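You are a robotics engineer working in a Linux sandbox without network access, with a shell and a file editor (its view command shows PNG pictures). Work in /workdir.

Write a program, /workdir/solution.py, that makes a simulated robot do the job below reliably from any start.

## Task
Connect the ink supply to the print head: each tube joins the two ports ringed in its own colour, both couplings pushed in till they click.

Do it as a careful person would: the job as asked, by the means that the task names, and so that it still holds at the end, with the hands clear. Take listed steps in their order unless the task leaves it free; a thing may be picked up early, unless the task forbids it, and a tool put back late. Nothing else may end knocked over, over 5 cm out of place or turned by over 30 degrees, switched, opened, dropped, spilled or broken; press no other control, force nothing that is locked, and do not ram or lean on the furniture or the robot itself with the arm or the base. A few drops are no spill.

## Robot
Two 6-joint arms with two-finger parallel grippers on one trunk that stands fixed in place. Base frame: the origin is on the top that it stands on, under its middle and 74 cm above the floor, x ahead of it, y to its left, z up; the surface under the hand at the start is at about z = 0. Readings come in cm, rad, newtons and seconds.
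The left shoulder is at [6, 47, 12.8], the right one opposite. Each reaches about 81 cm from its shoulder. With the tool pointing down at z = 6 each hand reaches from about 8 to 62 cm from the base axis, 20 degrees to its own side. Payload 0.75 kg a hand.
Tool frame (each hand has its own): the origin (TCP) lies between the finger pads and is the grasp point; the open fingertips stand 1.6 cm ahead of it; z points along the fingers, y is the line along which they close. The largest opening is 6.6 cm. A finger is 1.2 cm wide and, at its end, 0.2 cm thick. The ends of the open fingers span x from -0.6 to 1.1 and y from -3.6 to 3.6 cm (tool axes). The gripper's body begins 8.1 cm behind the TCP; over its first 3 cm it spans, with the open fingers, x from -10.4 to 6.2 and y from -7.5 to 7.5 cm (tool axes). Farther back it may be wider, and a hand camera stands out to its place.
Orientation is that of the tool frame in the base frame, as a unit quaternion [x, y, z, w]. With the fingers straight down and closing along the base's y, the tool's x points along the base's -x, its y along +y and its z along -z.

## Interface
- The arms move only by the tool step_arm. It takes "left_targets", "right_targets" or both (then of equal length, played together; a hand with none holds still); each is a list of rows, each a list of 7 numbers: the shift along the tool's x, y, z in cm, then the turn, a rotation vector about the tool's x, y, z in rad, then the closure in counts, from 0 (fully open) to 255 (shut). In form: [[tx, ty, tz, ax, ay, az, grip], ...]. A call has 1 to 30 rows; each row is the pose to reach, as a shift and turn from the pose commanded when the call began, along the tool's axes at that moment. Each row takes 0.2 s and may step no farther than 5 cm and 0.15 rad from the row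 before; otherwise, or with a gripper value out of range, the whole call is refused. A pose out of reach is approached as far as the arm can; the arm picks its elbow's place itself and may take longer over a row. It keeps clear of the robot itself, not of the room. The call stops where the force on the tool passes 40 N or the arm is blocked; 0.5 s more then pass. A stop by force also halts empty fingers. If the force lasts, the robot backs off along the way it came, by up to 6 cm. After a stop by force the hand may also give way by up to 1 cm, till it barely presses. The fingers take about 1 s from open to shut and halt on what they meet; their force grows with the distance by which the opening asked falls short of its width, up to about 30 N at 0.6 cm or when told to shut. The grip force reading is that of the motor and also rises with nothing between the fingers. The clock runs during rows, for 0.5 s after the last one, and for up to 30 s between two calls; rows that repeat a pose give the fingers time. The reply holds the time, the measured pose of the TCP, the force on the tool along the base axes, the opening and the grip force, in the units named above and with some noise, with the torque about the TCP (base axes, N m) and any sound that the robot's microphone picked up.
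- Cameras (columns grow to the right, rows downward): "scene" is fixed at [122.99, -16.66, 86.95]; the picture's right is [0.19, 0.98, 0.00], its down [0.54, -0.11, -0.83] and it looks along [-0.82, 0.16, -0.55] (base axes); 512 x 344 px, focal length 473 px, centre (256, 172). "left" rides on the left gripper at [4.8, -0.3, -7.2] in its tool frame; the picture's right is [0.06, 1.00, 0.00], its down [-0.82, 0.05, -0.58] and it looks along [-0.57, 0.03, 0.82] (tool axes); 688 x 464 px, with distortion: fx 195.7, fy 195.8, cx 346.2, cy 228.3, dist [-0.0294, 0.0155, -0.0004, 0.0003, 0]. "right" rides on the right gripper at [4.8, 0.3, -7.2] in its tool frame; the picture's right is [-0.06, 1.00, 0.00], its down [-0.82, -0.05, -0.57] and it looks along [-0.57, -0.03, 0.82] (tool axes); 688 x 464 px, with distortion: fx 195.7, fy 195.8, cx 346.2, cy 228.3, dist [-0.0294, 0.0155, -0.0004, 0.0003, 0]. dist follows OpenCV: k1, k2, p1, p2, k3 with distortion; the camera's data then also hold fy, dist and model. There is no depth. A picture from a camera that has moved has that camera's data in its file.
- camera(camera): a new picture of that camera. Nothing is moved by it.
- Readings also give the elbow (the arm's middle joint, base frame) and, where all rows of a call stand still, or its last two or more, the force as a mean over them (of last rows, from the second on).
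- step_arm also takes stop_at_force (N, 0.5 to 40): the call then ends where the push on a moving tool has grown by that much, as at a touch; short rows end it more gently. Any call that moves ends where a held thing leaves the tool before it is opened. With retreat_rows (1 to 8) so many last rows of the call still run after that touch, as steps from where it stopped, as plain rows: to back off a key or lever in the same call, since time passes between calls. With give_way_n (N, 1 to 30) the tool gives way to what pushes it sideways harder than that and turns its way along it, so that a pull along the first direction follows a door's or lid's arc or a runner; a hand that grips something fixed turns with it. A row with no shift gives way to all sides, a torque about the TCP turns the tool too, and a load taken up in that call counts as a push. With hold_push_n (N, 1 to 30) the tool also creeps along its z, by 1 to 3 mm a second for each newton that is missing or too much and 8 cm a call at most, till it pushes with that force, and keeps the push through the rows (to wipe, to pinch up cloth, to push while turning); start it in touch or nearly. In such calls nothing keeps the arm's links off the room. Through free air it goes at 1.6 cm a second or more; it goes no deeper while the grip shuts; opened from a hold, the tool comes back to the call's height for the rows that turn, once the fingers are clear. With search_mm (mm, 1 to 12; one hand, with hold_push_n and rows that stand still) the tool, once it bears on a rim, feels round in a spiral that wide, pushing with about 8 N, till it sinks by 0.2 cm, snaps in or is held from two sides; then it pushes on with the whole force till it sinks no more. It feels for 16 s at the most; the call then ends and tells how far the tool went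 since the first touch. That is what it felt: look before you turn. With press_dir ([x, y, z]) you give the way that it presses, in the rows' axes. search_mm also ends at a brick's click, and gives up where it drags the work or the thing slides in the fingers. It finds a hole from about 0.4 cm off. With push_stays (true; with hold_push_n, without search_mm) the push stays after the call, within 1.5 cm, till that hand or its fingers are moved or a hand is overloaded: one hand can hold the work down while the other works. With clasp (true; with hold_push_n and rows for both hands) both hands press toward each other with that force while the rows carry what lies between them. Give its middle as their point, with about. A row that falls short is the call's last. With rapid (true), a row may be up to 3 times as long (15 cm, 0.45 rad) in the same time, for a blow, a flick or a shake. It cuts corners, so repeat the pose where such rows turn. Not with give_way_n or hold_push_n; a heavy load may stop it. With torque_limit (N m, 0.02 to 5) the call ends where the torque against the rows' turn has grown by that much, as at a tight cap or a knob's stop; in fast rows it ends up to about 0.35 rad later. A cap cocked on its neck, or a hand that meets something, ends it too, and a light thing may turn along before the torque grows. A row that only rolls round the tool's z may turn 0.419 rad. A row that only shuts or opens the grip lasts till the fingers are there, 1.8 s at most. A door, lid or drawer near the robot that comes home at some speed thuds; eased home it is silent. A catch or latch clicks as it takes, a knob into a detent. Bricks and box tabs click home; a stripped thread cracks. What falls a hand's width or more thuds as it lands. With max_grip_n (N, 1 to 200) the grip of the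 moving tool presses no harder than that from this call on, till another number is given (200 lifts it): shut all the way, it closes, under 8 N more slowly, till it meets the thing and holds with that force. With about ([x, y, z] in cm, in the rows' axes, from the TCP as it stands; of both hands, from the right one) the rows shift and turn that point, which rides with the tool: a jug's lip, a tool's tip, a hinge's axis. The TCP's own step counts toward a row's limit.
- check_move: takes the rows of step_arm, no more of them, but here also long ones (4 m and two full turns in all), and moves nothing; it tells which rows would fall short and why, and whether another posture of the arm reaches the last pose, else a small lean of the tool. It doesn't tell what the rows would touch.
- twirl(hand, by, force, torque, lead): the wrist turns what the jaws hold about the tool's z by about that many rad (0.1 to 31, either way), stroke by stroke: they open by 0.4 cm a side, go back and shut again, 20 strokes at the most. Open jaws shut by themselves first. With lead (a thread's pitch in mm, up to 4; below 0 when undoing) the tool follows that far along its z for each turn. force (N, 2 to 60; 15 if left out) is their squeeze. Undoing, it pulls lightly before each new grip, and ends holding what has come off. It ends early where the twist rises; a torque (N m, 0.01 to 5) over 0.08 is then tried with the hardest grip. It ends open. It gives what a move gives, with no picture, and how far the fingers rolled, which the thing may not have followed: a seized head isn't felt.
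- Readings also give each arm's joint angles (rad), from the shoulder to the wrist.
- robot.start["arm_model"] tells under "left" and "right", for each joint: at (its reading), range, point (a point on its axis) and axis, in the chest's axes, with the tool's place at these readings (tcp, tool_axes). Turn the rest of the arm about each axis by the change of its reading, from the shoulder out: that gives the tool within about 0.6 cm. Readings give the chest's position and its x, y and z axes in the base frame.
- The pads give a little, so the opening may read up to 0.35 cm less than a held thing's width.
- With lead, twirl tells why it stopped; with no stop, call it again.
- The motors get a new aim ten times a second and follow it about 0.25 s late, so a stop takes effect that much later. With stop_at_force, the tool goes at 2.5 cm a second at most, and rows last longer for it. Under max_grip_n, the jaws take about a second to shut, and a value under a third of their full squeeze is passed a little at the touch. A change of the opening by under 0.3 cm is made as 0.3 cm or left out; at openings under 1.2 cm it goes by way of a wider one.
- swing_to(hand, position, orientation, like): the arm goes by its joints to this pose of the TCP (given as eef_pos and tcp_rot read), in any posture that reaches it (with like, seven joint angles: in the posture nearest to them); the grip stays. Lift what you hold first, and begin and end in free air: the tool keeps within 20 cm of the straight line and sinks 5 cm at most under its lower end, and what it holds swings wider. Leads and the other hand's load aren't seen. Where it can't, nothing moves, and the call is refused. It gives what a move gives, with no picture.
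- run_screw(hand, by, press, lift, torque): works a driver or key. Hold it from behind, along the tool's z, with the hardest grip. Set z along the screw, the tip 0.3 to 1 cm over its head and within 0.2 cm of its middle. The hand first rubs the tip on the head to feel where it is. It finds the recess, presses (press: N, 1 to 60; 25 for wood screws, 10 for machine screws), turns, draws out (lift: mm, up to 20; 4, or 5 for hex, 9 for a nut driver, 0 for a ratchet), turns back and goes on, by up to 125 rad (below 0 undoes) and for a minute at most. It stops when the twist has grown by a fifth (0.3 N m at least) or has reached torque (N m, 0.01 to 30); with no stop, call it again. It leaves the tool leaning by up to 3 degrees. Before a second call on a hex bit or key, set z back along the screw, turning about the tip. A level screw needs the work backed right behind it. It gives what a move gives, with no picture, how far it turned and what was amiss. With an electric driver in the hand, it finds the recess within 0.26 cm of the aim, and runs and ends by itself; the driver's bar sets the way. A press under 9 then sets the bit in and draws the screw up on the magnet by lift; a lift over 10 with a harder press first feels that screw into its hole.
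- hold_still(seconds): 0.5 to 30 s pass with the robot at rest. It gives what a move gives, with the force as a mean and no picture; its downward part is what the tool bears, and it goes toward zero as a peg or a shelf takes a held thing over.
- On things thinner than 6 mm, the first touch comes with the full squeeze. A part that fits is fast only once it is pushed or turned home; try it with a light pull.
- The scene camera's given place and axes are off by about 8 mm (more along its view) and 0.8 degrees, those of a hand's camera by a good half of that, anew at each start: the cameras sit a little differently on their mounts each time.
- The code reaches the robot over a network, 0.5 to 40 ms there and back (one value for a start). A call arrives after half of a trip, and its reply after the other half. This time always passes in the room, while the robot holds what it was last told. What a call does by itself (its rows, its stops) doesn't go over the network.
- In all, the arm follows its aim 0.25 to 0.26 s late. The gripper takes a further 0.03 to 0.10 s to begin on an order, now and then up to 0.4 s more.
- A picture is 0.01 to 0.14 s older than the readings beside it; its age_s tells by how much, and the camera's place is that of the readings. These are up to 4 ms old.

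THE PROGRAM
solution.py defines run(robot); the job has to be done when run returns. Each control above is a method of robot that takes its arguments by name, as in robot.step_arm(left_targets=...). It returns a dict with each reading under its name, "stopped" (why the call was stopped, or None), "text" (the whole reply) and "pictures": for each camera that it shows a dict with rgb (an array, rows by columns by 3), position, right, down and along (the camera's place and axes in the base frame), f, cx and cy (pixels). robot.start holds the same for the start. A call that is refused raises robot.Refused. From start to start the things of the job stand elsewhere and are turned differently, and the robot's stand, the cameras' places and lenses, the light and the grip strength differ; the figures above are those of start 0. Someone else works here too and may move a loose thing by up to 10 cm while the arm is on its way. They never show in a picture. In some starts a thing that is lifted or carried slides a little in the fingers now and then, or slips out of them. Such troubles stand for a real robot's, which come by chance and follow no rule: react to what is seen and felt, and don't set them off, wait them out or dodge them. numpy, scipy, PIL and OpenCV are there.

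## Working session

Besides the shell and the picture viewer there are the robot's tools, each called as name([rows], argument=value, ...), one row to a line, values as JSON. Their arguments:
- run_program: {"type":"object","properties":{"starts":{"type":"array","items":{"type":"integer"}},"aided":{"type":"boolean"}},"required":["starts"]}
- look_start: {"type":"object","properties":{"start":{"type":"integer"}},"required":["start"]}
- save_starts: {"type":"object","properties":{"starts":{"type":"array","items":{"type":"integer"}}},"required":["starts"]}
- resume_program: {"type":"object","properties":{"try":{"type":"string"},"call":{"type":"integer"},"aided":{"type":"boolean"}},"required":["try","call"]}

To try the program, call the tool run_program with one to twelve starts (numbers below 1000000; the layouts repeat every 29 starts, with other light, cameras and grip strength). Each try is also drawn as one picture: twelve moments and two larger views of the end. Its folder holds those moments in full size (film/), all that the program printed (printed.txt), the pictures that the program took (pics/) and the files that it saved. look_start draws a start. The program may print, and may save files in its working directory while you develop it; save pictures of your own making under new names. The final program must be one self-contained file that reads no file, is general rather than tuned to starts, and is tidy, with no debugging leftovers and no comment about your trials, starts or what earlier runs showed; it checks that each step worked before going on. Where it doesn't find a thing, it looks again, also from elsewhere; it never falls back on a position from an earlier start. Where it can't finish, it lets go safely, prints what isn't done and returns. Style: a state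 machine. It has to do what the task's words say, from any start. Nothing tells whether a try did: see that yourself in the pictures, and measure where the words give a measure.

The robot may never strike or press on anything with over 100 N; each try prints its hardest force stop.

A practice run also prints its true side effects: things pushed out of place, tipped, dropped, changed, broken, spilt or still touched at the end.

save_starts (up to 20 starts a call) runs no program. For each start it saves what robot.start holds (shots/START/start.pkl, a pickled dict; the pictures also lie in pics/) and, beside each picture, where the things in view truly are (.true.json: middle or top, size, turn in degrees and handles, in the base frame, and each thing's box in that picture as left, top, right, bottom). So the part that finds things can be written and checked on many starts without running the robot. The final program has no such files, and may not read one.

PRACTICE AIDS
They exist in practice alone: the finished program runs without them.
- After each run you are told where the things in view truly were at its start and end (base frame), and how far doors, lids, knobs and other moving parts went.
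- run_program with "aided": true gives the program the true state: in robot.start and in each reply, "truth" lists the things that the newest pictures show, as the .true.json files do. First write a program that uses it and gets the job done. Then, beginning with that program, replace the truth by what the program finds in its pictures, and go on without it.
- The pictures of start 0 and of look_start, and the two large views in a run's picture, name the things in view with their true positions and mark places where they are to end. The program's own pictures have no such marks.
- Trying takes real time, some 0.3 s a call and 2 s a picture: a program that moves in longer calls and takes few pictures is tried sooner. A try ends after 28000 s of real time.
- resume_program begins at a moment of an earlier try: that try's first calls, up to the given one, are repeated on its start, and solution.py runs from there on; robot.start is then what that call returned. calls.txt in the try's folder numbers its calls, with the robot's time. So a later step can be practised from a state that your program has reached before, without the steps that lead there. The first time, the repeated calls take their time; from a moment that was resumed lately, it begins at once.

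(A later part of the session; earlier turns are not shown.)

```bash
cd /workdir && cat src/c_cam.py src/d_row.py
```

```text
# ---------------------------------------------------------------- pictures

class View:
    """A picture with the place and axes of the camera that took it."""

    def __init__(self, picture, place=None, axes=None, image=None):
        self.picture = picture
        self.image = picture['rgb'].astype(np.float32) if image is None else image
        self.place = np.array(picture['position'], float) if place is None else place
        self.axes = axes if axes is not None else squared_up(
            np.column_stack([picture['right'], picture['down'], picture['along']]))
        self.focal = np.array([picture['f'], picture.get('fy', picture['f'])])
        self.centre = np.array([picture['cx'], picture['cy']])
        self.dist = np.array(picture.get('dist', np.zeros(5)), float)

    def at(self, place, axes):
        return View(self.picture, place, axes, self.image)

    def nudged(self, step):
        return self.at(self.place + step[:3], rotation(step[3:]) @ self.axes)

    def _bend(self, x, y):
        k1, k2, p1, p2, k3 = self.dist
        r2 = np.minimum(x * x + y * y, 6.0)
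        gain = 1 + r2 * (k1 + r2 * (k2 + r2 * k3))
        return np.stack([x * gain + 2 * p1 * x * y + p2 * (r2 + 2 * x * x),
                         y * gain + p1 * (r2 + 2 * y * y) + 2 * p2 * x * y], -1)

    def pixels(self, points):
        local = (points - self.place) @ self.axes
        depth = np.maximum(local[..., 2], 1e-3)
        return self._bend(local[..., 0] / depth, local[..., 1] / depth) * self.focal + self.centre

    def rays(self, pixels):
        goal = (np.asarray(pixels, float) - self.centre) / self.focal
        flat = goal.copy()
        for _ in range(10):
            flat += 0.8 * (goal - self._bend(flat[..., 0], flat[..., 1]))
        return np.concatenate([flat, np.ones_like(flat[..., :1])], -1) @ self.axes.T

    def on_plane(self, pixels, point, normal):
        rays = self.rays(pixels)
        return self.place + rays * ((point - self.place) @ normal / (rays @ normal))[..., None]

    def inside(self, pixels, border=3):
        return np.all((pixels > border) & (pixels < np.array(self.image.shape[1::-1]) - border), -1)


def sample(image, pixels):
    grid = np.asarray(pixels, np.float32).reshape(-1, pixels.shape[-2], 2)
    values = cv2.remap(image, grid, None, cv2.INTER_LINEAR, borderMode=cv2.BORDER_REPLICATE)
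    return values.reshape(pixels.shape[:-1] + image.shape[2:])


def gauss_newton(residuals, guess, prior, spread, rounds=6, soft=3.0):
    """Robust least squares with a Gaussian prior; also gives the data's information matrix."""
    guess = np.array(guess, float)
    for _ in range(rounds):
        error = residuals(guess)
        steps = np.diag(1e-4 * spread)
        slopes = np.column_stack([(residuals(guess + s) - error) / s.sum() for s in steps])
        weighted = slopes.T / (1 + (error / soft) ** 2)
        information = weighted @ slopes
        guess -= np.linalg.solve(information + np.diag(spread ** -2.0),
                                 weighted @ error + (guess - prior) / spread ** 2)
    return guess, information


def table_colour(view):
    """The commonest colour of the table in the view."""
    x, y = np.meshgrid(np.arange(18, 46, 0.7), np.arange(-45, 45, 0.7))
    pixels = view.pixels(np.stack([x, y, 0 * x], -1))
    colours = sample(view.image, pixels)[view.inside(pixels)]
    r, g, b = colours.T
    tan = (r > 1.05 * g) & (g > 1.08 * b) & (b > 0.35 * r) & (r > 70)
    return np.median(colours[tan], 0) if tan.sum() > 20 else np.array([190.0, 150.0, 112.0])


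def past(value, low, high):
    return np.clip((value - low) / (high - low), 0, 1)


def hue_scores(rgb, table):
    """For each tube colour, how surely each pixel has it (0 to 1), judged against the table."""
    r, g, b = np.moveaxis(np.log((rgb + 12) / (table + 12)), -1, 0)
    red, blue = r - g, b - g
    headroom = np.minimum(np.log(267 / (table[..., 2] + 12)), 0.7).clip(0.2)
    grey = past(red, 0.14, 0.02) * past(red, -0.48, -0.34) * past(blue, 0.58, 0.44)
    return {
        'blue': past(red, -0.36, -0.62) * past(blue, 0.14, 0.28),
        'pink': past(red, 0.20, 0.48) * past(blue, 0.20, 0.42),
        'yellow': np.maximum(past(blue, -0.26, -0.56) * past(red, -0.42, -0.26) * past(red, 0.22, 0.08),
                             past(red + blue, -0.26, -0.42) * past(blue, -0.06, -0.14) * past(r, -0.05, 0.02)),
        'green': past(red, -0.26, -0.52) * past(blue, 0.16, 0.02),
        'white': grey * past(b / headroom, 0.35, 0.75) * past(r, -0.12, -0.02),
        'black': grey * past(blue, -0.08, 0.04) * past((r + g) / 2, -0.32, -0.66),
    }


# ---------------------------------------------------------------- the ports

class Row:
    """Six ports in a line on an upright face; out is the face's normal."""

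    PITCHES = (3.8, 4.5)

    def __init__(self, place, pitch, colours):
        self.pitch, self.colours = pitch, colours
        self.half_length = 2.5 * pitch + 3.2
        self.put(place)

    def put(self, place):
        self.place = np.array(place, float)
        self.middle = np.array([place[0], place[1], PORT_HEIGHT])
        self.axes = rotation(UP * place[2])
        self.out, self.along = self.axes.T[:2]
        self.ports = self.middle + np.outer(np.arange(6) - 2.5, self.along) * self.pitch

    def port(self, colour):
        return self.ports[self.colours.index(colour)]

    def local(self, points):
        return (points - self.middle) @ self.axes

    def hides(self, points, eye):
        """Whether the box covers these points of the table, or hides them from the eye."""
        points, eye = self.local(points), self.local(eye)
        share = eye[0] / np.maximum(eye[0] - points[..., 0], 1e-6)
        crossing = eye[1] + share * (points[..., 1] - eye[1])
        beside = np.minimum(np.abs(crossing), np.abs(points[..., 1])) > self.half_length + 0.5
        return (points[..., 0] < 0) & ~beside

    def circle(self, count):
        angles = np.linspace(0, 2 * np.pi, count, endpoint=False)
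        return np.outer(np.cos(angles), self.along) + np.outer(np.sin(angles), UP)


def coloured_discs(view):
    """Round coloured patches that could be rings: (colour, pixel, place, apparent scale)."""
    discs = []
    scores = hue_scores(cv2.GaussianBlur(view.image, (0, 0), 0.6), table_colour(view))
    for colour in COLOURS[:4]:
        mask = (scores[colour] > 0.35).astype(np.uint8)
        for contour in cv2.findContours(mask, cv2.RETR_EXTERNAL, cv2.CHAIN_APPROX_NONE)[0]:
            if cv2.contourArea(contour) < 60:
                continue
            pixel, sizes, _ = cv2.fitEllipse(contour)
            if abs(cv2.contourArea(contour) / (np.pi * sizes[0] * sizes[1] / 4) - 1) > 0.08:
                continue
            place = view.on_plane(np.array(pixel), UP * PORT_HEIGHT, UP)
            rim = view.on_plane(contour[:, 0].astype(float), place, level(0))
            extent = np.ptp(rim, axis=0)[1:] / (2 * RING_RADIUS)
            if np.all(np.abs(np.log(extent + 1e-6)) < 0.42):
                discs.append((colour, np.array(pixel), place, extent[0]))
    return discs


def ring_look(view, row, place):
    """How ring-like the face looks about this place, and how light it is there."""
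    radii = np.linspace(0, 1.2 * RING_RADIUS, 13)
    pixels = view.pixels(place + radii[:, None, None] * row.circle(16))
    if not view.inside(pixels).all():
        return 0.0, 0.0
    light = np.log(sample(view.image, pixels).mean(-1) + 12)
    return light.mean(1).std() / (light.std(1).mean() + 0.03), light[5:9].mean()


def find_row(view, sign):
    """The row of ports on this side with its order of colours, or None."""
    discs = coloured_discs(view)
    best = None
    for group in itertools.product(*([d for d in discs if d[0] == c] for c in COLOURS[:4])):
        colours, pixels, places, scales = map(np.array, zip(*sorted(group, key=lambda d: d[2][1])))
        gaps = np.diff(places[:, 1]) * 2 / (scales[1:] + scales[:-1])
        for pitch in Row.PITCHES:
            slots = np.r_[0, np.cumsum(np.round(gaps / pitch))].astype(int)
            if len(set(slots)) < 4 or slots.max() > 5 or sign * places[:, 1].mean() < 0:
                continue
            ports = places.mean(0) + np.outer((slots - slots.mean()) * pitch, level(np.pi / 2))
            step, _ = gauss_newton(lambda s: (view.nudged(s).pixels(ports) - pixels).ravel() / 0.5,
                                   np.zeros(6), 0, np.array([2.0] * 3 + [0.07] * 3), soft=20)
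            error = np.abs(view.nudged(step).pixels(ports) - pixels).max()
            cost = error + 20 * abs(np.log(gaps.sum() / (pitch * slots.max())))
            if error < 2 and (best is None or cost < best[0]):
                best = cost, view.nudged(step), ports[0], pitch, dict(zip(slots, map(str, colours)))
    if best is None:
        return None
    _, seen, first, pitch, known = best
    choices = []
    for start in range(max(known) - 5, 1):
        row = Row([first[0], first[1] + (start + 2.5) * pitch, 0], pitch,
                  [known.get(start + i) for i in range(6)])
        plain = [i for i in range(6) if row.colours[i] is None]
        looks = [ring_look(seen, row, row.ports[i]) for i in plain]
        if looks[0][1] < looks[1][1]:
            plain.reverse()
        row.colours[plain[0]], row.colours[plain[1]] = 'white', 'black'
        choices.append((min(look[0] for look in looks), row))
    likeness, row = max(choices, key=lambda choice: choice[0])
    dbg('row', [round(float(c[0]), 2) for c in choices], best[0], row.pitch, row.colours)  #dbg
    return row if likeness > 0.7 else None


def ring_edges(view, row, reach):
    """Points of the rings' rims, with the pixels where they are seen and the normals there."""
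    circle = row.circle(32)

    def ring(scale, shift=0):
        return row.ports[:, None] + scale * RING_RADIUS * np.roll(circle, shift, 0)

    pixels = view.pixels(ring(1))
    tangent = view.pixels(ring(1, -1)) - view.pixels(ring(1, 1))
    normal = tangent[..., ::-1] * [1, -1] / (np.linalg.norm(tangent, axis=-1, keepdims=True) + 1e-9)
    normal *= np.sign(((pixels - view.pixels(row.ports)[:, None]) * normal).sum(-1))[..., None]
    steps = np.arange(-reach, reach + 0.01, 0.25)
    profile = sample(view.image, pixels[:, :, None] + steps[:, None] * normal[:, :, None])
    inner, outer = (np.median(sample(view.image, view.pixels(ring(s))), 1) for s in (0.65, 1.25))
    contrast = np.linalg.norm(inner - outer, axis=-1) + 1e-6
    share = np.einsum('rpsc,rc->rps', profile - outer[:, None, None],
                      (inner - outer) / contrast[:, None] ** 2)
    good = ((np.abs(share[..., :4].mean(-1) - 1) < 0.3) & (np.abs(share[..., -4:].mean(-1)) < 0.3)
            & view.inside(pixels, reach + 1) & (contrast[:, None] > 40)
            & np.isin(row.colours, COLOURS[:4])[:, None])
    after = np.argmax(share < 0.5, -1).clip(1)[..., None]
    high, low = (np.take_along_axis(share, k, -1)[..., 0] for k in (after - 1, after))
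    shift = steps[after[..., 0] - 1] + 0.25 * (high - 0.5) / np.maximum(high - low, 1e-3)
    return ring(1)[good], (pixels + shift[..., None] * normal)[good], normal[good]


def sight_row(view, row, doubt):
    """The view set right by the rings in it and that fit's information matrix, or None."""
    spread = doubt * np.array([1.0] * 3 + [0.05] * 3)
    step = np.zeros(6)
    if doubt > 0.5:
        expected = dict(zip(row.colours, view.pixels(row.ports)))
        found = {}
        for colour, pixel, _, _ in coloured_discs(view):
            if np.linalg.norm(pixel - expected[colour]) < np.linalg.norm(
                    found.get(colour, expected[colour] + 45) - expected[colour]):
                found[colour] = pixel
        if len(found) < 2:
            return None
        ports, pixels = np.array([row.port(c) for c in found]), np.array(list(found.values()))
        step, _ = gauss_newton(lambda s: (view.nudged(s).pixels(ports) - pixels).ravel() / 1.5,
                               step, 0, spread, soft=10)
    for reach in (5, 3.5, 2.5):
        points, pixels, normals = ring_edges(view.nudged(step), row, reach)
        if len(points) < 24:
            return None

        def misfit(s):
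            return ((view.nudged(s).pixels(points) - pixels) * normals).sum(-1) / 0.4

        step, information = gauss_newton(misfit, step, 0, spread, rounds=3)
    if np.median(np.abs(misfit(step))) > 1.2:
        return None
    return view.nudged(step), information


# ---------------------------------------------------------------- hand and eye

class Eye:
    """An arm's camera.  It fits the joints' offsets, its own mount and its row's place."""

    FINGER_CORNERS = np.array([[0.85, -3.3, 1.58], [0.85, 3.3, 1.58]])

    def __init__(self, arm):
        self.arm, self.row = arm, None
        self.mount = np.zeros(6)
        self.sightings, self.corners, self.fingers = [], None, None

    def look(self):
        picture = self.arm.robot.camera(camera=self.arm.side)['pictures'][self.arm.side]
        return self.corrected(View(picture), self.arm.q, self.arm.offset, self.mount)

    def corrected(self, raw, q, offset, mount):
        place, tool = self.arm.chain.pose(q)
        true_place, true_tool = self.arm.chain.pose(q + offset)
        return raw.at(true_place + true_tool @ (tool.T @ (raw.place - place) + mount[:3]),
                      true_tool @ rotation(mount[3:]) @ tool.T @ raw.axes)

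    def note(self, view, doubt):
        """Keeps what the rings tell of this view, the newest; gives it as they set it right."""
        sighting = sight_row(view, self.row, doubt)
        if sighting is None:
            return None
        seen, information = sighting
        play = np.diag([0.08] * 3 + [0.003] * 3) ** 2
        weight = information @ np.linalg.inv(np.eye(6) + play @ information)
        values, vectors = np.linalg.eigh((weight + weight.T) / 2)
        into_row = np.kron(np.eye(2), self.row.axes)
        self.sightings.append((View(view.picture, image=view.image[:1]), self.arm.q.copy(),
                               self.row.axes.T @ (seen.place - self.row.middle),
                               self.row.axes.T @ seen.axes,
                               (vectors * np.sqrt(values.clip(0))).T @ into_row))
        return seen

    def find_fingers(self, views):
        """The open fingers are what stays dark in every view; notes their front corners."""
        light = np.array([view.image.mean(-1) / table_colour(view).mean() for view in views])
        brightest = cv2.GaussianBlur(light.max(0), (0, 0), 1.0)
        self.fingers = ndimage.binary_dilation(brightest < 0.62, iterations=3)
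        usual = np.sort(light, 0)[len(views) // 2:].mean(0)
        place, tool = self.arm.pose()
        corners = []
        for expected, inward in zip(views[-1].pixels(place + self.FINGER_CORNERS @ tool.T), (1, -1)):
            grid = expected + np.stack(np.meshgrid(*[np.arange(-36, 36, 0.25)] * 2), -1)
            patch = sample(usual, grid)
            dark = patch < (np.percentile(patch, 3) + np.percentile(patch, 85)) / 2
            labels = ndimage.label(dark)[0]
            finger = grid[labels == np.bincount(labels[dark]).argmax()]
            reach = finger @ [0.6 * inward, -0.8]
            corners.append(finger[reach > reach.max() - 0.3].mean(0))
        self.corners = np.array(corners)

    def fit(self):
        def misfit(values):
            row = Row(values[12:], self.row.pitch, self.row.colours)
            errors = []
            for raw, q, place, axes, weight in self.sightings:
                view = self.corrected(raw, q, values[:6], values[6:12])
                errors.append(weight @ np.r_[row.axes.T @ (view.place - row.middle) - place,
                                             rotation_vector(row.axes.T @ view.axes @ axes.T)])
            if self.corners is not None:
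                tcp, tool = self.arm.chain.pose(q + values[:6])
                errors.append((view.pixels(tcp + self.FINGER_CORNERS @ tool.T)
                               - self.corners).ravel() / 0.6)
            return np.concatenate(errors)

        guess = np.r_[self.arm.offset, self.mount, self.row.place]
        spread = np.r_[[0.025] * 3, [0.06] * 3, [0.4] * 3, [0.007] * 3, 5, 5, 0.05]
        values, _ = gauss_newton(misfit, guess, np.r_[np.zeros(12), guess[12:14], 0], spread,
                                 rounds=4, soft=4)
        self.arm.offset, self.mount = values[:6], values[6:12]
        self.row.put(values[12:])
        self.misfit = misfit(values)  #dbg
```

```bash
cd /workdir && cat src/e_map.py src/f_room.py
```

```text
# ---------------------------------------------------------------- the couplings

def patch(along, across, step=0.15):
    """Points that fill a rectangle, and its mirror image, in a coupling's own axes."""
    a, b = np.meshgrid(np.arange(along[0], along[1] + 1e-6, step),
                       np.arange(across[0], across[1] + 1e-6, step))
    points = np.column_stack([a.ravel(), b.ravel()])
    return np.vstack([points, points * [1, -1]])


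def laid(points, poses):
    """The points, given in a coupling's axes, for each pose (x, y, heading)."""
    x, y, heading = (v[..., None] for v in np.moveaxis(np.asarray(poses, float), -1, 0))
    a, b = points.T
    return np.stack([x + a * np.cos(heading) - b * np.sin(heading),
                     y + a * np.sin(heading) + b * np.cos(heading)], -1)


class Plan:
    """What a view shows of a level plane, as seen from straight above."""

    STEP = 0.125
    BODY = patch((-1.15, 1.15), (0.1, 0.55))
    FLANKS = patch((-1.2, 1.2), (0.85, 1.3))
    ENDS = np.vstack([patch((1.4, 2.0), (0.35, 0.65)), patch((-2.3, -1.7), (0.6, 0.75))])
    AHEAD = patch((2.4, 3.6), (0.1, 0.4), 0.3)
    COLLAR = patch((-1.9, -1.45), (0.05, 0.2))
    TUBE = patch((-3.8, -2.3), (0.05, 0.2))

    def __init__(self, view, fingers, room, height=BODY_RADIUS):
        reach = min(1.25 * (view.place[2] - height) + 2, 32)
        self.view, self.height = view, height
        self.origin = view.place[:2] - reach
        steps = np.arange(0, 2 * reach, self.STEP)
        x, y = np.meshgrid(self.origin[0] + steps, self.origin[1] + steps)
        points = np.stack([x, y, np.full_like(x, height)], -1)
        pixels = view.pixels(points)
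        self.seen = view.inside(pixels) & (np.linalg.norm(points - view.place, axis=-1)
                                           < 1.6 * (view.place[2] - height) + 1)
        self.seen[[0, -1]] = self.seen[:, [0, -1]] = False
        if fingers is not None:
            self.seen &= sample(fingers.astype(np.float32), pixels) < 0.5
        self.seen &= ~room.hides(points, view.place)
        self.rgb = sample(cv2.GaussianBlur(view.image, (0, 0), 0.5), pixels)
        r, g, b = np.moveaxis(np.log((self.rgb + 12) / (table_colour(view) + 12)), -1, 0)
        tan = self.seen & (np.abs(b - g) < 0.11) & (np.abs(r - g + 0.02) < 0.16) & (g > -0.8)
        self.bare = cv2.erode(tan.astype(np.uint8), np.ones((3, 3), np.uint8)).astype(np.float32)
        weight = cv2.blur(self.bare, (33, 33))[..., None]
        table = (cv2.blur(self.rgb * self.bare[..., None], (33, 33))
                 + 0.01 * table_colour(view)) / (weight + 0.01)
        # The floor is white and the robot black, too: keep to the table and to slim things.
        self.top = np.zeros(self.seen.shape, np.uint8)
        tan_points = cv2.findNonZero(cv2.erode(self.bare, self.disc(0.4)))
        if tan_points is not None:
            cv2.fillConvexPoly(self.top, cv2.convexHull(tan_points), 1)
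        self.top = cv2.dilate(self.top, self.disc(0.4))
        self.scores = {colour: (score * self.seen * self.top).astype(np.float32)
                       for colour, score in hue_scores(self.rgb, table).items()}
        black = cv2.morphologyEx(self.scores['black'], cv2.MORPH_CLOSE, self.disc(0.3))
        wide = cv2.morphologyEx(black, cv2.MORPH_OPEN, self.disc(1.4))
        self.scores['black'] = black * (1 - cv2.dilate(wide, self.disc(0.8)))

    def disc(self, radius):
        return cv2.getStructuringElement(cv2.MORPH_ELLIPSE, (2 * int(radius / self.STEP) + 1,) * 2)

    def read(self, layer, points):
        return sample(np.asarray(layer, np.float32), (points - self.origin) / self.STEP)

    def likeness(self, colour, poses):
        """How much a coupling of this colour each pose looks like; a clear one gets about 1.5."""
        def mean(layer, points):
            return self.read(self.scores[layer], laid(points, poses)).mean(-1)

        collar = mean('white', self.COLLAR)
        if colour == 'black':
            collar -= past(collar, 0.3, 0.0)
        return (mean(colour, self.BODY) - 0.9 * mean(colour, self.FLANKS)
                - 0.4 * mean(colour, self.ENDS) - 0.3 * mean(colour, self.AHEAD)
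                + 0.4 * collar + 0.3 * mean(colour, self.TUBE))

    def couplings(self, colour):
        """The couplings of this colour in full view, as (likeness, pose), the likeliest first."""
        fill = cv2.GaussianBlur(self.scores[colour], (0, 0), 0.45 / self.STEP)
        core = (fill > 0.55) & (fill - cv2.GaussianBlur(fill, (0, 0), 1.3 / self.STEP) > 0.2)
        labels, count = ndimage.label(core)
        found = []
        for label in range(1, count + 1):
            spot = self.origin + np.argwhere(labels == label).mean(0)[::-1] * self.STEP
            headings = np.arange(0, 2 * np.pi, np.pi / 12)
            poses = np.array([[*(spot + slide * level(h)[:2]), h]
                              for h in headings for slide in (-0.3, 0, 0.4, 0.8)])
            for size in (1, 1, 0.5, 0.25, 0.12):
                best = poses[np.argmax(self.likeness(colour, poses))]
                poses = best + size * np.array(list(itertools.product(
                    (-0.2, 0, 0.2), (-0.2, 0, 0.2), (-0.1, -0.05, 0, 0.05, 0.1))))
            likeness = float(self.likeness(colour, best[None])[0])
            whole = self.read(self.seen, laid(np.vstack([self.BODY, self.COLLAR]), best)).mean()
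            if likeness > 0.75 and whole > 0.97:
                found.append((likeness, best))
        found.sort(key=lambda item: -item[0])
        return [item for i, item in enumerate(found)
                if all(np.linalg.norm(item[1][:2] - pose[:2]) > 4 for _, pose in found[:i])]

    def clutter(self, colour, points):
        """How much of other tubes lies at the points, and which of them show the table top."""
        others = np.max([score for c, score in self.scores.items() if c != colour], 0)
        return self.read(others, points), self.read(self.seen * self.top, points) > 0.9


def front_edge(view, middle, ahead):
    """How far a held coupling sits ahead of where its middle is thought to be, or None."""
    table = table_colour(view)
    steps = np.arange(-3.6, 3.6, 0.025)
    shifts = np.arange(-1.0, 1.0, 0.025)
    score = 0
    for sides, end, sign, weight in (((0.38, 0.46, 0.54), BODY_HALF, 1, 1.0), ((0.05, 0.1), STEM_END, 1, 0.6),
                                     ((0.48, 0.55), -BODY_HALF, -1, 0.5)):
        sides = np.r_[sides, -np.array(sides)]
        rise = np.sqrt(BODY_RADIUS ** 2 - sides ** 2) * (end != STEM_END)
        lines = middle + np.outer(sides, np.cross(UP, ahead)) + np.outer(rise, UP)
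        rgb = sample(view.image, view.pixels(lines[:, None] + np.outer(steps, ahead)))
        r, g, b = np.moveaxis(np.log((rgb + 6) / (table + 6)), -1, 0)
        bare = (past(np.hypot(r - g, b - g), 0.3, 0.08) * past(g, -1.7, -1.2)).mean(0)
        step = ndimage.gaussian_filter1d(bare, 5, order=1) * 12.5
        score = score + weight * sign * np.interp(shifts + end, steps, step)
    dbg('edge', shifts[score.argmax()], score.max())  #dbg
    return shifts[score.argmax()] if score.max() > 0.6 else None


# ---------------------------------------------------------------- keeping clear

def mirrored(points):
    points = np.array(points, float)
    return np.vstack([points, points * [1, -1, 1]])


def finger_ends(opening):
    return mirrored([[-0.6, opening / 2 + 0.1, 1.6], [0.85, opening / 2 + 0.1, 1.6]])


def hand_hull(opening):
    """Points on the outside of the fingers and of the gripper's body, in the tool frame."""
    fingers = [[side * (0.7 + 1.9 * t), opening / 2 + 0.25 + 2.5 * t, 1.6 - 6.3 * t]
               for side in (-1, 1) for t in np.linspace(0, 1, 5)]
    rail = [[x, y, z] for x in (-2.5, 2.5) for y in (0, 2.5, 5, 7.5) for z in (-8, -10.3)]
    mounts = [[6.2, 1.2, -8.1], [6.2, 1.2, -9.6], [-7, 2.5, -12], [-11.4, 0, -10.3],
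              [-11.4, 2.5, -10.3], [-12.6, 2.5, -12.8], [-9, 2.5, -14.6]]
    wrist = [[x, 4, z] for x in (-4, 4) for z in (-16, -23)]
    return mirrored(fingers), mirrored(rail + mounts + wrist)


class Room:
    """The boxes, the arms' feet and the couplings that are home."""

    FOOT_RADIUS = 12.0
    BOX_HEIGHT, TALL_HEIGHT, SET_BACK = 7.6, 20.0, 0.8

    def __init__(self, arms):
        self.feet = [arm.chain.points[0, :2] for arm in arms]
        self.rows = {}
        self.home = set()

    def hides(self, points, eye):
        hidden = np.zeros(points.shape[:-1], bool)
        for row in self.rows.values():
            hidden |= row.hides(points, eye)
        for foot in self.feet:
            hidden |= np.linalg.norm(points[..., :2] - foot, axis=-1) < self.FOOT_RADIUS + 0.5
        return hidden

    def gap(self, points, side, feet=True):
        """Distance of the nearest point from anything hard but the table."""
        gaps = []
        for owner, row in self.rows.items():
            out, along, _ = row.local(points).T
            doubt = 0.0 if owner == side else 1.2
            beyond = np.abs(along + 1.5 * SIDES[owner]) - row.half_length - 1.5
            for depth, top in ((0, self.BOX_HEIGHT), (self.SET_BACK, self.TALL_HEIGHT)):
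                apart = np.column_stack([out + depth, beyond, points[:, 2] - top])
                gaps.append(np.linalg.norm(apart.clip(0), axis=1) + apart.max(1).clip(max=0) - doubt)
            for colour in (colour for s, colour in self.home if s == owner):
                nearest = row.port(colour) + np.outer(out.clip(0, 4.0), row.out)
                gaps.append(np.linalg.norm(points - nearest, axis=1) - BODY_RADIUS - doubt)
        for foot in self.feet * feet:
            radius = np.where(points[:, 2] < 4, self.FOOT_RADIUS, 8.0)
            gaps.append(np.linalg.norm(points[:, :2] - foot, axis=1) - radius)
        return float(np.min(gaps, initial=50))

    def clearance(self, arm, q, opening):
        place, tool, joints, _ = arm.chain.links(q + arm.offset)
        fingers, body = (place + points @ tool.T for points in hand_hull(opening))
        forearm = joints[2] + np.outer(np.linspace(0, 1, 6), joints[4] - joints[2])
        return min(self.gap(np.vstack([fingers, body]), arm.side),
                   self.gap(forearm, arm.side, feet=False) - 3.5, body[:, 2].min() - 0.5,
                   arm.sign * body[:, 1].min() + 32 if arm.sign > 0 else 32 - body[:, 1].max())


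class Grasp:
    """A way to come down on a thing whose middle lies at this pose (x, y, heading)."""

    HOVER = 6.0

    def __init__(self, pose, lean=LEAN, roll=0.0, flipped=False, opening=2.8):
        self.pose, self.style = np.array(pose, float), (lean, roll, flipped, opening)
        self.opening = opening
        heading = pose[2] + np.pi * flipped
        self.tool = hand_axes(heading, lean, roll)
        self.up = rotation(level(heading) * roll) @ UP
        pinch = np.array([-0.1, 0, 0.9]) if abs(lean) < 0.5 else np.array([0.17, 0, 1.3])
        place = np.r_[pose[:2], BODY_RADIUS] - self.tool @ pinch
        self.place = place - self.up * (place + finger_ends(opening) @ self.tool.T)[:, 2].min() / self.up[2]

    def above(self, height):
        return self.place + height * self.up, self.tool

    def moved(self, pose):
        return Grasp(pose, *self.style)

    def clearance(self, arm, room):
        """The least gap on the way down; negative where it is out of reach."""
        gaps = []
        for height, opening in ((0, self.opening), (3, self.opening), (self.HOVER, OPEN)):
            q = arm.posture(*self.above(height))
            gaps.append(-1.0 if q is None else room.clearance(arm, q, opening))
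            if gaps[-1] < 0:
                break
        return min(gaps)
```

```bash
cd /workdir && cat src/g_job.py; cat dev/hook.py; cat build.sh
```

```text
# ---------------------------------------------------------------- the job

class Job:
    """The state machine.  Each state is a method that returns the next one."""

    MAX_TRIES = 9

    def __init__(self, robot):
        self.arms = {side: Arm(robot, side) for side in SIDES}
        self.eyes = {side: Eye(arm) for side, arm in self.arms.items()}
        self.room = Room(self.arms.values())
        self.side, self.colour = 'left', None
        self.plans = []
        self.lying = {}
        self.tries = collections.Counter()
        self.to_clear, self.order = [], []
        self.clearing = False

    def run(self):
        state = self.calibrate
        while state:
            dbg('STATE', state.__name__, self.side, self.colour)  #dbg
            state = state()

    # ------------------------------------------------------------ helpers

    @property
    def arm(self):
        return self.arms[self.side]

    @property
    def eye(self):
        return self.eyes[self.side]

    @property
    def row(self):
        return self.room.rows[self.side]

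    @property
    def end(self):
        return self.side, self.colour

    def travel(self, place, tool, height=11.0):
        """Moves up, over and down to the pose by a way that is clear; tells whether it got there."""
        arm, place = self.arm, np.asarray(place, float)
        here, turn = arm.pose()
        opening = max(arm.reading('opening'), OPEN * (arm.grip == 0))
        face = max([row.middle[0] for row in self.room.rows.values()], default=0)
        best = None
        for out, top in ((0, height), (9, height), (14, height), (9, 7), (19, height + 5), (0, 0)):
            ways = [(np.maximum(p, [face + out, -np.inf, top]), r) for p, r in ((here, turn), (place, tool))]
            poses = [way for way, end in zip(ways, (here, place)) if np.linalg.norm(way[0] - end) > 0.8]
            postures = arm.route(poses + [(place, tool)])
            if postures is None:
                continue
            gaps = [self.room.clearance(arm, q, opening) for q in [arm.q] + postures]
            spare = min(gaps) - min(1.5, gaps[0], gaps[-1]) + 0.1
            if best is None or spare > best[0]:
                best = spare, min(gaps), postures
            if spare >= 0:
                break
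        if best is None or (best[0] < 0 and best[1] < 0.4):
            dbg('NO WAY', place, best and best[:2])  #dbg
            return False
        return not arm.follow(best[2])

    def park(self):
        self.arm.want_opening(OPEN)
        foot = self.arm.chain.points[0]
        return self.travel([foot[0] + 24, foot[1] - 3 * self.arm.sign, 22], hand_axes(np.pi, 0.35))

    def take_turn(self, side):
        if side != self.side:
            self.park()
            self.side, self.plans = side, []

    def look_down(self):
        plan = Plan(self.eye.look(), self.eye.fingers, self.room)
        self.plans.insert(0, plan)
        return plan

    def survey(self, far, across=22.0):
        """Looks at the near or the far half of the table, and notes the couplings there."""
        self.arm.want_opening(OPEN)
        place = [self.row.middle[0] + (24 if far else 18), across * self.arm.sign, 19]
        if not self.travel(place, hand_axes(np.pi, 0.0 if far else 0.44)):
            return {}
        plan = self.look_down()
        seen = {colour: self.loose_end(plan, colour) for colour in COLOURS
                if (self.side, colour) not in self.room.home}
        seen = {colour: pose for colour, pose in seen.items() if pose is not None}
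        self.lying.update({(self.side, colour): pose for colour, pose in seen.items()})
        return seen

    def loose_end(self, plan, colour):
        """The pose of the coupling of this colour that this arm is to take, if it is in view."""
        other = 'left' if self.side == 'right' else 'right'
        found = plan.couplings(colour)
        if (other, colour) in self.room.home:
            row = self.room.rows[other]
            plugged = plan.view.on_plane(plan.view.pixels(row.port(colour) + BODY_HALF * row.out),
                                         UP * BODY_RADIUS, UP)
            found = [item for item in found if np.linalg.norm(item[1][:2] - plugged[:2]) > 4]
        else:
            found = [item for item in found if self.arm.sign * item[1][1] > -2]
        found = [pose for likeness, pose in found if likeness > found[0][0] - 0.3]
        return max(found, key=lambda pose: self.arm.sign * pose[1], default=None)

    def clutter(self, poses):
        """How much lies where the fingers come down at each pose; unseen places count as some."""
        points = laid(patch((-1.8, 1.8), (0.9, 1.8), 0.3), poses)
        amount = np.full(points.shape[:-1], 0.15)
        for plan in reversed(self.plans):
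            others, seen = plan.clutter(self.colour, points)
            amount[seen] = others[seen]
        return amount.mean(-1)

    def workable(self, pose, margin=0.7):
        return Grasp(pose).clearance(self.arm, self.room) > margin

    def shifting_grasp(self, pose):
        """The most upright grasp that can take the coupling just to move it, or None."""
        styles = sorted(itertools.product((0, 15, -15, 30), (0, 8, -8, 16, -16, 24, -24), (False, True)),
                        key=lambda s: 0.4 * abs(s[0]) + abs(s[1]) + 3 * s[2])
        for lean, roll, flipped in styles:
            grasp = Grasp(pose, np.radians(lean), np.radians(roll), flipped, 2.6 - abs(roll) / 55)
            if grasp.clearance(self.arm, self.room) > 0.7:
                return grasp
        return None

    def free_spot(self, grasp, around=None):
        """A clear place nearby from which the coupling can be taken properly, or None."""
        pose = grasp.pose if around is None else around
        anchor = pose[:2] - 15 * level(pose[2])[:2]
        poses = np.array([[*(anchor + length * level(pose[2] + swing)[:2]), pose[2] + 0.9 * swing]
                          for swing in np.arange(-1.3, 1.31, 0.05) for length in np.arange(9, 20, 1.0)])
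        costs = (25 * self.clutter(poses) + 0.06 * np.linalg.norm(poses[:, :2] - pose[:2], axis=1)
                 + 0.08 * np.abs(np.linalg.norm(poses[:, :2] - anchor, axis=1) - 14.5))
        out = self.row.local(np.c_[poses[:, :2], 0 * costs])[:, 0]
        for i in np.argsort(costs):
            if 8.5 < out[i] < 26 and self.arm.sign * poses[i, 1] > 2 and self.workable(poses[i], 2.2):
                if grasp.moved(poses[i]).clearance(self.arm, self.room) > 1:
                    dbg('spot', poses[i], costs[i])  #dbg
                    return grasp.moved(poses[i])
        return None

    def touch_down(self, grasp):
        """Lowers the fingertips till they touch; gives how far above the table they stopped."""
        arm = self.arm
        arm.go(grasp.above(2.0), grasp.above(0.45))
        postures = [arm.posture(*grasp.above(height)) for height in np.arange(0.3, -0.65, -0.15)]
        if all(q is not None for q in postures):
            lead = arm.lead(postures[0], postures[-1], arm.aim - arm.q)
            arm.send([q + lead for q in postures], stop_at_force=6)
        height = (arm.pose()[0] - grasp.place)[2]
        dbg('touch', arm.pose()[0] - grasp.place, arm.reply['stopped'] and arm.reply['stopped'][:70], arm.reading('contact_force'))  #dbg
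        return height

    def take(self, grasp):
        """Comes down and shuts the fingers; tells whether they hold a coupling."""
        self.arm.want_opening(grasp.opening)
        height = self.touch_down(grasp)
        self.arm.want_opening(0)
        self.arm.send([self.arm.ease_off()] * 3)
        self.arm.set_opening(0)
        dbg('took', height, self.arm.reading('opening'), self.arm.reading('grip_force'))  #dbg
        return self.holding()

    def holding(self):
        return 0.95 < self.arm.reading('opening') < 1.6

    def let_go(self, up=UP):
        self.arm.set_opening(2.6)
        place, tool = self.arm.pose()
        self.arm.go((place + 5 * up, tool))

    def put_down(self, grasp):
        if self.travel(*grasp.above(3.5), height=6) and self.holding():
            self.arm.go(grasp.above(0.35))
        self.let_go(grasp.up)

    # ------------------------------------------------------------ states

    def calibrate(self):
        """Each arm finds its row of ports and learns its own errors from the rings."""
        self.side = 'right'
        for side in ('left', 'right'):
            self.take_turn(side)
            arm, eye, views = self.arm, self.eye, []
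            for x, y, z in ((33, 16, 17), (30, 12, 14), (30, 21, 14), (38, 16, 22), (35, 8, 16)):
                self.travel([x, y * arm.sign, z], hand_axes(np.pi))
                views.append(eye.look())
                eye.row = find_row(views[-1], arm.sign)
                if eye.row and eye.note(views[-1], 1.0):
                    break
            else:
                print(f'No ports were found on the {side}.')
                return self.finish
            eye.fit()
            self.room.rows[side] = row = eye.row
            for out, along, z, turn in ((13, 3, 11, -0.7), (10, 8, 9, -0.2), (13, 4, 7, -1.0),
                                        (8, -8, 8, 0), (13, -6, 7, 0.9), (6.5, 6, 7, 0), (18, 6, 19, 0)):
                place = row.middle + row.axes @ [out, along * arm.sign, z - PORT_HEIGHT]
                if self.travel(place, hand_axes(np.pi + turn * arm.sign), height=0):
                    views.append(eye.look())
                    if eye.note(views[-1], 1.0):
                        eye.fit()
            eye.find_fingers(views)
            eye.fit()
            dbg('calib', len(eye.sightings), np.degrees(arm.offset), eye.mount[:3], row.place, eye.misfit.std())  #dbg
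            if len(eye.sightings) < 4:
                print(f'The {side} arm saw too little of its ports.')
                return self.finish
            self.survey(far=False)
            self.survey(far=True)
        return self.make_order

    def make_order(self):
        """Couplings close to a box are moved out first; then the nearest tube goes first."""
        def out(end):
            pose = self.lying.get(end)
            return 15 if pose is None else pose[0] - self.room.rows[end[0]].middle[0]

        self.to_clear = sorted((end for end in self.lying if out(end) < 9),
                               key=lambda end: (end[0] != self.side, -out(end)))
        self.order = sorted(COLOURS, key=lambda colour: sum(out((side, colour)) for side in SIDES))
        dbg('order', self.to_clear, self.order, self.lying)  #dbg
        return self.choose

    def choose(self):
        self.clearing = bool(self.to_clear)
        if self.clearing:
            side, self.colour = self.to_clear.pop(0)
        else:
            ends = [(side, colour) for colour in self.order
                    for side in sorted(SIDES, key=lambda side: side != self.side)
                    if (side, colour) not in self.room.home and self.tries[side, colour] < self.MAX_TRIES]
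            if not ends:
                return self.finish
            side, self.colour = min(ends, key=lambda end: self.tries[end] // 5)
        self.take_turn(side)
        self.spent = 0
        return self.find

    def find(self):
        """Looks for the coupling, first where it was last seen, and decides how to get at it."""
        self.spent += 1
        if self.spent > 5:
            return self.choose
        self.tries[self.end] += not self.clearing
        last = self.lying.get(self.end)
        far = last is not None and last[0] - self.row.middle[0] > 17
        self.plans = []
        for across, half in itertools.product((22, 8, 35), (far, not far)):
            self.pose = self.survey(half, across).get(self.colour)
            if self.pose is not None:
                break
        else:
            return self.choose
        dbg('found', self.pose)  #dbg
        if self.workable(self.pose, 1.0):
            self.grasp = Grasp(self.pose)
            return self.choose if self.clearing else self.pick
        self.grasp = self.shifting_grasp(self.pose)
        return self.shift if self.grasp else self.sweep

    def look_close(self):
        """Hovers over the coupling and sets the grasp by a new picture; False if it is gone."""
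        for _ in range(3):
            if not self.travel(*self.grasp.above(Grasp.HOVER)):
                return False
            poses = [pose for _, pose in self.look_down().couplings(self.colour)
                     if np.linalg.norm(pose[:2] - self.grasp.pose[:2]) < 11]
            if not poses:
                return False
            change = poses[0] - self.grasp.pose
            dbg('close', poses[0], change, self.clutter(poses[0][None]))  #dbg
            self.lying[self.end] = poses[0]
            self.grasp = self.grasp.moved(poses[0])
            if self.grasp.clearance(self.arm, self.room) < 0.4:
                return False
            if np.linalg.norm(change[:2]) < 2 and abs(wrapped(change[2])) < 0.35:
                return True
        return False

    def sweep(self):
        """Hooks the shut fingers behind the tube and draws it away from the box."""
        row, arm = self.row, self.arm
        behind = np.r_[self.pose[:2], 0] - 3.1 * level(self.pose[2])
        out, along, _ = row.local(behind)
        if out > 7:
            return self.choose
        start = row.middle + row.axes @ [max(out - 1.6, 0.4), along, 0]
        for turn in (1, -1):
            heading = row.place[2] + turn * arm.sign * np.pi / 2
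            grasp = Grasp([*start[:2], heading], 0.0, 0.64 * turn * arm.sign, opening=0.0)
            grasp.place += (start - grasp.place - 1.6 * grasp.tool[:, 2]) * [1, 1, 0]
            dbg('sweep', out, start, grasp.clearance(arm, self.room))  #dbg
            if grasp.clearance(arm, self.room) > 0:
                break
        else:
            return self.choose
        arm.want_opening(0)
        if self.travel(*grasp.above(4)):
            self.touch_down(grasp)
            place = arm.pose()[0]
            low = np.r_[place[:2], min(place[2] + 0.05, grasp.place[2] + 0.1)]
            way = max(6.0 - row.local(start)[0], 3.0) * row.out
            arm.go(*[(low + way * k / 4, grasp.tool) for k in range(1, 5)], free=False)
            arm.go((low + way - 1.0 * row.out + UP, grasp.tool), (low + way + 5 * UP, grasp.tool))
        return self.find

    def shift(self):
        """Moves a coupling that cannot be taken properly to a free spot."""
        if not self.look_close():
            return self.find
        dbg('style', np.degrees(self.grasp.style[:2]), self.grasp.style[2:])  #dbg
        spot = self.free_spot(self.grasp)
        if spot is None:
            return self.choose
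        if self.take(self.grasp):
            self.arm.go(self.grasp.above(3.5))
            self.put_down(spot)
            self.lying[self.end] = spot.pose
        else:
            self.let_go(self.grasp.up)
        return self.find

    def pick(self):
        if not self.look_close():
            return self.find
        if not self.take(self.grasp):
            self.let_go()
            return self.find
        place, tool = self.arm.pose()
        ahead = level(np.arctan2(tool[1, 0], tool[0, 0]))
        middle = place + ahead * ((np.r_[self.grasp.pose[:2], 0] - place) @ ahead)
        middle[2] = (place + finger_ends(1.3) @ tool.T)[:, 2].min() + BODY_RADIUS
        middle += ahead * (front_edge(self.eye.look(), middle, ahead) or 0)
        self.held = tool.T @ (middle - place) * [1, 0, 1]
        self.held_axis = tool.T @ ahead * [1, 0, 1]
        dbg('held', self.held, self.held_axis, truth_of(self.colour, middle))  #dbg
        self.arm.go((place + 1.5 * UP, tool), (place + 5 * UP - 1.5 * ahead, tool))
        return self.carry

    def tip(self):
        place, tool = self.arm.pose()
        return place + tool @ (self.held + STEM_END * self.held_axis)

    def aimed(self, depth, aside=(0, 0), pitch=0.0, yaw=0.0):
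        """The tool's pose with the stem's tip so deep in the port, and so far aside of it."""
        lean = np.arctan2(self.held_axis[2], self.held_axis[0])
        tool = hand_axes(self.row.place[2] + np.pi + yaw, lean + pitch)
        tip = self.port + self.row.axes @ [-depth, *aside]
        return tip - tool @ (self.held + STEM_END * self.held_axis), tool

    def off_port(self):
        """The tip's depth in the port and its distance aside of it (along the row, up)."""
        out, *aside = (self.tip() - self.port) @ self.row.axes
        return -out, np.array(aside)

    def sight_port(self):
        """Takes the port's place and the coupling's seat in the fingers from a new picture."""
        view = self.eye.look()
        sighting = sight_row(view, self.row, 0.15)
        if sighting:
            seen = sighting[0]
            self.port = view.place + view.axes @ seen.axes.T @ (self.row.port(self.colour) - seen.place)
        place, tool = self.arm.pose()
        slide = front_edge(view, place + tool @ self.held, tool @ self.held_axis)
        if slide is not None:
            self.held = self.held + slide * self.held_axis
        dbg('sight', sighting and self.port - self.row.port(self.colour), slide, *self.off_port(), truth_of(self.colour, self.port))  #dbg
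        return sighting is not None

    def carry(self):
        self.port = self.row.port(self.colour)
        arrived = self.travel(*self.aimed(-3.2, (0, 1.2)), height=9)
        if not self.holding():
            self.let_go()
            return self.find
        if not arrived:
            return self.lay_back
        self.arm.go(self.aimed(-1.6))
        self.sight_port()
        self.misses = [(0, 0), (0, -0.3), (0, 0.3), (0, -0.6), (0.25, 0), (-0.25, 0)]
        return self.enter

    def enter(self):
        """Feels for the hole with the stem's tip, at the next place that is to be tried."""
        if not self.misses:
            return self.lay_back
        self.aside = np.array(self.misses.pop(0))
        arm = self.arm
        if self.off_port()[0] > -1.0:
            arm.go(self.aimed(-1.3, self.aside))
        for depth in (-0.7, -0.45, -0.25):
            arm.go(self.aimed(depth, self.aside))
            dbg('near', *self.off_port(), arm.trail.T.ravel() * 1e3)  #dbg
            if depth > -0.5 and np.abs(self.off_port()[1] - self.aside).max() < 0.06:
                break
        arm.go(self.aimed(0.0, self.aside), free=False)
        for _ in range(2):
            if self.shove(6) or self.off_port()[0] > 0.12:
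                break
        if not self.holding():
            self.let_go()
            return self.find
        if self.clicked():
            return self.release
        return self.push if self.off_port()[0] > 0.1 else self.enter

    def clicked(self):
        return 'snap' in self.arm.reply['text']

    def shove(self, force, rocks=((0, 0),) * 2):
        """Presses along the port's axis, rocking about the tip by these degrees (pitch, yaw)."""
        arm = self.arm
        depth, aside = self.off_port()
        aims = [arm.pressing(arm.posture(*self.aimed(depth, aside, *np.radians(rock))), self.port,
                             -force * self.row.out) for rock in rocks]
        arm.send([(arm.aim + aims[0]) / 2] + aims)
        dbg('shove', force, *self.off_port(), np.degrees(rotation_vector(arm.pose()[1] @ self.aimed(0)[1].T)), arm.reading('contact_force'), 'SNAP' * self.clicked(), (arm.reply['stopped'] or '')[:60], truth_now(self))  #dbg
        return self.clicked()

    def push(self):
        """Pushes along the port's axis, rocking about the tip if need be, till it clicks."""
        arm = self.arm
        still = [(0, 0)] * 2
        for force, rocks in ((8, still), (10, still), (12, still), (14, still),
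                             (13, [(2, 0), (4, 0), (6, 0), (6, 0)]),
                             (13, [(3, 0), (0, 0), (-2, 0), (-4, 0), (-6, 0), (-6, 0)]),
                             (13, [(-3, 0), (0, 0), (0, 1.5), (0, 3), (0, 0), (0, -1.5), (0, -3), (0, 0)])):
            if self.shove(force, rocks):
                return self.release
            if arm.reply['stopped'] or not self.holding():
                break
        self.eye.look()  #dbg
        arm.send([arm.ease_off()])
        arm.go(self.aimed(-1.6), free=False)
        self.sight_port()
        self.misses = self.misses[:1]
        return self.enter

    def release(self):
        arm = self.arm
        arm.send([(arm.aim + arm.ease_off()) / 2, arm.ease_off()])
        self.room.home.add(self.end)
        arm.set_opening(2.3)
        place, tool = arm.pose()
        arm.go((place + 1.5 * UP + 0.5 * self.row.out, tool), (place + 6 * UP + 3 * self.row.out, tool))
        dbg('HOME', self.end, truth_now(self))  #dbg
        return self.choose

    def lay_back(self):
        """Lays the coupling down again, to take it anew."""
        if self.off_port()[0] > -3:
            self.arm.go(self.aimed(-3.2, (0, 1.2)))
        spot = self.free_spot(self.grasp) or self.grasp
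        self.put_down(spot)
        self.lying[self.end] = spot.pose
        return self.find

    def finish(self):
        self.park()
        for side, colour in itertools.product(SIDES, COLOURS):
            if (side, colour) not in self.room.home:
                print(f'Not done: the {colour} tube is not connected on the {side}.')


def run(robot):
    Job(robot).run()


# ---- dev hook
import pickle as _pk, time as _t
np.set_printoptions(precision=2, suppress=True, linewidth=220)
class _Stop(BaseException): pass
LIMIT=1500
LOG=[]; NOTE=[]
def trace(arm):
    r=arm.reply
    LOG.append(dict(k='step',side=arm.side,q=arm.q.copy(),aim=arm.aim.copy(),read={k:v for k,v in r.items() if k not in('pictures','truth','text')},text=[l for l in r['text'].split('\n') if not l.startswith(('left','right','time','chest'))]))
def dbg(*a):
    NOTE.append('[%d %.0f] '%(_P.n,_P.t)+' '.join(('%.2f'%x if isinstance(x,(float,np.floating)) else str(x)) for x in a))
def truth_of(col,near,T=None):
    T=T or _P.truth
    if not T: return ''
    k=[np.array(k) for t in T if t['name']==col+' ink tube' for k in t['corners']]
    if not k: return ''
    k=min(k,key=lambda k:np.linalg.norm(k-near))
    c=[t for t in T if t['name']==col+' coupling' and np.linalg.norm(np.array(t['centre'])-k)<3]
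    return 'T %s %s %s'%(c[0]['centre'] if c else '',c[0]['tilt'] if c else '',k)
def truth_now(job): return truth_of(job.colour,job.port)
class _P:
    n=0;t=0;truth=None
    def __init__(s,r): s.r=r; s.start=r.start; s.Refused=r.Refused; s.last=r.start
    def __getattr__(s,name):
        def f(**kw):
            _P.n+=1
            if _P.t>LIMIT: raise _Stop()
            o=getattr(s.r,name)(**kw)
            if name=='camera':
                p=o['pictures'][kw['camera']]
                _P.truth=o.get('truth')
                LOG.append(dict(k='pic',n=_P.n,side=kw['camera'],pic={k:v for k,v in p.items() if k!='rgb'},truth=o.get('truth'),read={k:v for k,v in s.last.items() if k not in('pictures','truth','text')}))
            elif 'time' in o: s.last=o;_P.t=o['time'];_P.truth=o.get('truth') or _P.truth
            return o
        return f
_run=run
def run(robot):
    t0=_t.time();c0=_t.process_time()
    try: _run(_P(robot))
    except _Stop: pass
    finally:
        _pk.dump(dict(log=LOG,start={k:v for k,v in robot.start.items() if k!='pictures'}),open('log.pkl','wb'))
        open('notes.txt','w').write('\n'.join(NOTE)+'\n')
        print('calls',_P.n,'sim',_P.t,'real %.0f cpu %.0f'%(_t.time()-t0,_t.process_time()-c0))
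#!/bin/bash
# build.sh dev [limit] | final
cd /workdir
if [ "$1" = final ]; then cat src/*.py | grep -v '#dbg$' > solution.py
else cat src/*.py $3 dev/hook.py | sed "s/^LIMIT=.*/LIMIT=${2:-1500}/" > solution.py; fi
python3 -m py_compile solution.py && wc -l solution.py
```

```bash
cd /workdir && ls runs | tail -12; ls runs/017_start5 | head; ls shots | head -40; ls dev; cat dev/off.py dev/t8.py dev/lay.py
```

```text
014_start21
015_start11
015_start12
015_start5
016_start34
016_start5
016_start63
016_start92
017_start3
017_start34
017_start4
017_start5
calls.txt
film
film.png
log.pkl
notes.txt
pics
printed.txt
solution.py
0
1
10
11
12
13
14
15
16
17
18
19
2
20
21
22
23
24
25
26
27
28
3
4
5
6
7
8
9
am11.py
an1.py
an2.py
an3.py
an4.py
an5.py
base.py
base2.py
e1.py
e2.py
e3.py
e4.py
e5.py
held.py
hook.py
kin.py
lay.py
mont.py
notes.py
nt.sh
off.py
scn.py
scn2.py
t1.py
t10.py
t11.py
t2.py
t3.py
t4.py
t5.py
t6.py
t7.py
t8.py
t9.py
tri.py
vis.py
x1.py
x2.py
x3.py
import pickle,types,sys,glob,json,os
import numpy as np,cv2
from PIL import Image
np.set_printoptions(precision=2,suppress=True,linewidth=220)
G={'dbg':lambda *a:print('   ',*a) if G.get('V') else None,'trace':lambda a:None}
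for f in sorted(glob.glob('/workdir/src/*.py')): exec(compile(open(f).read(),f,'exec'),G)
globals().update({k:v for k,v in G.items() if not k.startswith('__')})
def load(run):
    d=pickle.load(open(f'/workdir/runs/{run}/log.pkl','rb'))
    P=[l for l in d['log'] if l['k']=='pic']
    fs=[f for f in sorted(glob.glob(f'/workdir/runs/{run}/pics/*.png')) if not os.path.basename(f).startswith('000')]
    for l,f in zip(P,fs[-len(P):]):
        l['file']=f; assert l['side'] in f
    return d,P
def pic(l): return dict(l['pic'],rgb=np.array(Image.open(l['file']).convert('RGB')))
class Fake:
    def __init__(s,d): s.start=d['start']
    def camera(s,camera): return {'pictures':{camera:pic(s.l)}}
def look(eye,l):
    eye.arm.read(l['read']);eye.arm.robot.l=l
    return eye.look()
from held import *
import pickle as pk
def calibrated(run,side,cache={}):
    if (run,side) not in cache:
        d,P=load(run)
        a=Arm(Fake(d),side);e=Eye(a);V=[]
        for l in [l for l in P if l['side']==side][:8]:
            v=look(e,l);V.append(v)
            if e.row is None: e.row=find_row(v,a.sign)
            if e.note(v,1.0) is not None: e.fit()
        e.find_fingers(V);e.fit();cache[run,side]=e
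    return cache[run,side]
def gather(runs):
    D=[]
    for s in samples(runs):
        e=calibrated(s['run'],s['l']['side']); v=look(e,s['l']); place,tool=e.arm.pose()
        seen=sight_row(v,e.row,0.15) if s['kind']=='sight' else None
        T=s['l']['truth']; port=place
        k=[np.array(k) for t in T if t['name']==s['colour']+' ink tube' for k in t['corners']]
        D.append(dict(run=s['run'],n=s['l']['n'],side=s['l']['side'],kind=s['kind'],colour=s['colour'],centre=s['centre'],tilt=s['tilt'],end=min(k,key=lambda k:np.linalg.norm(k-place)) if k else None,
          pic=dict(v.picture),place=v.place,axes=v.axes,tcp=place,tool=tool,seen=(seen[0].place,seen[0].axes) if seen else None,opening=e.arm.reading('opening'),row=e.row.place))
    return D
if __name__=='__main__':
    D=gather(sys.argv[2:]); pk.dump(D,open(sys.argv[1],'wb')); print(len(D))
import json,numpy as np
for s in range(29):
    T={}
    for c in('scene','left','right'):
        for t in json.load(open(f'shots/{s}/pics/000_{c}.true.json'))['things']:
            T[t['name']+str(t['centre'])]=t
    out=[]
    for t in T.values():
        if t['name'].endswith('ink tube'):
            col=t['name'].split()[0]
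            E=sorted({tuple(k) for k in t['corners']},key=lambda k:k[1])
            for e in (E[0],E[-1]):
                cs=[c for c in T.values() if c['name']==col+' coupling' and np.linalg.norm(np.array(c['centre'])-e)<3]
                if cs:
                    c=np.array(cs[0]['centre']);d=c-e
                    if c[0]<24.5: out.append('%s(%.1f,%.0f,h%.0f)'%(col[:3],c[0],c[1],np.degrees(np.arctan2(d[1],d[0]))))
                elif e[0]<24.5: out.append('%s[%.1f,%.0f]'%(col[:3],e[0],e[1]))
    print(s,' '.join(out))
```

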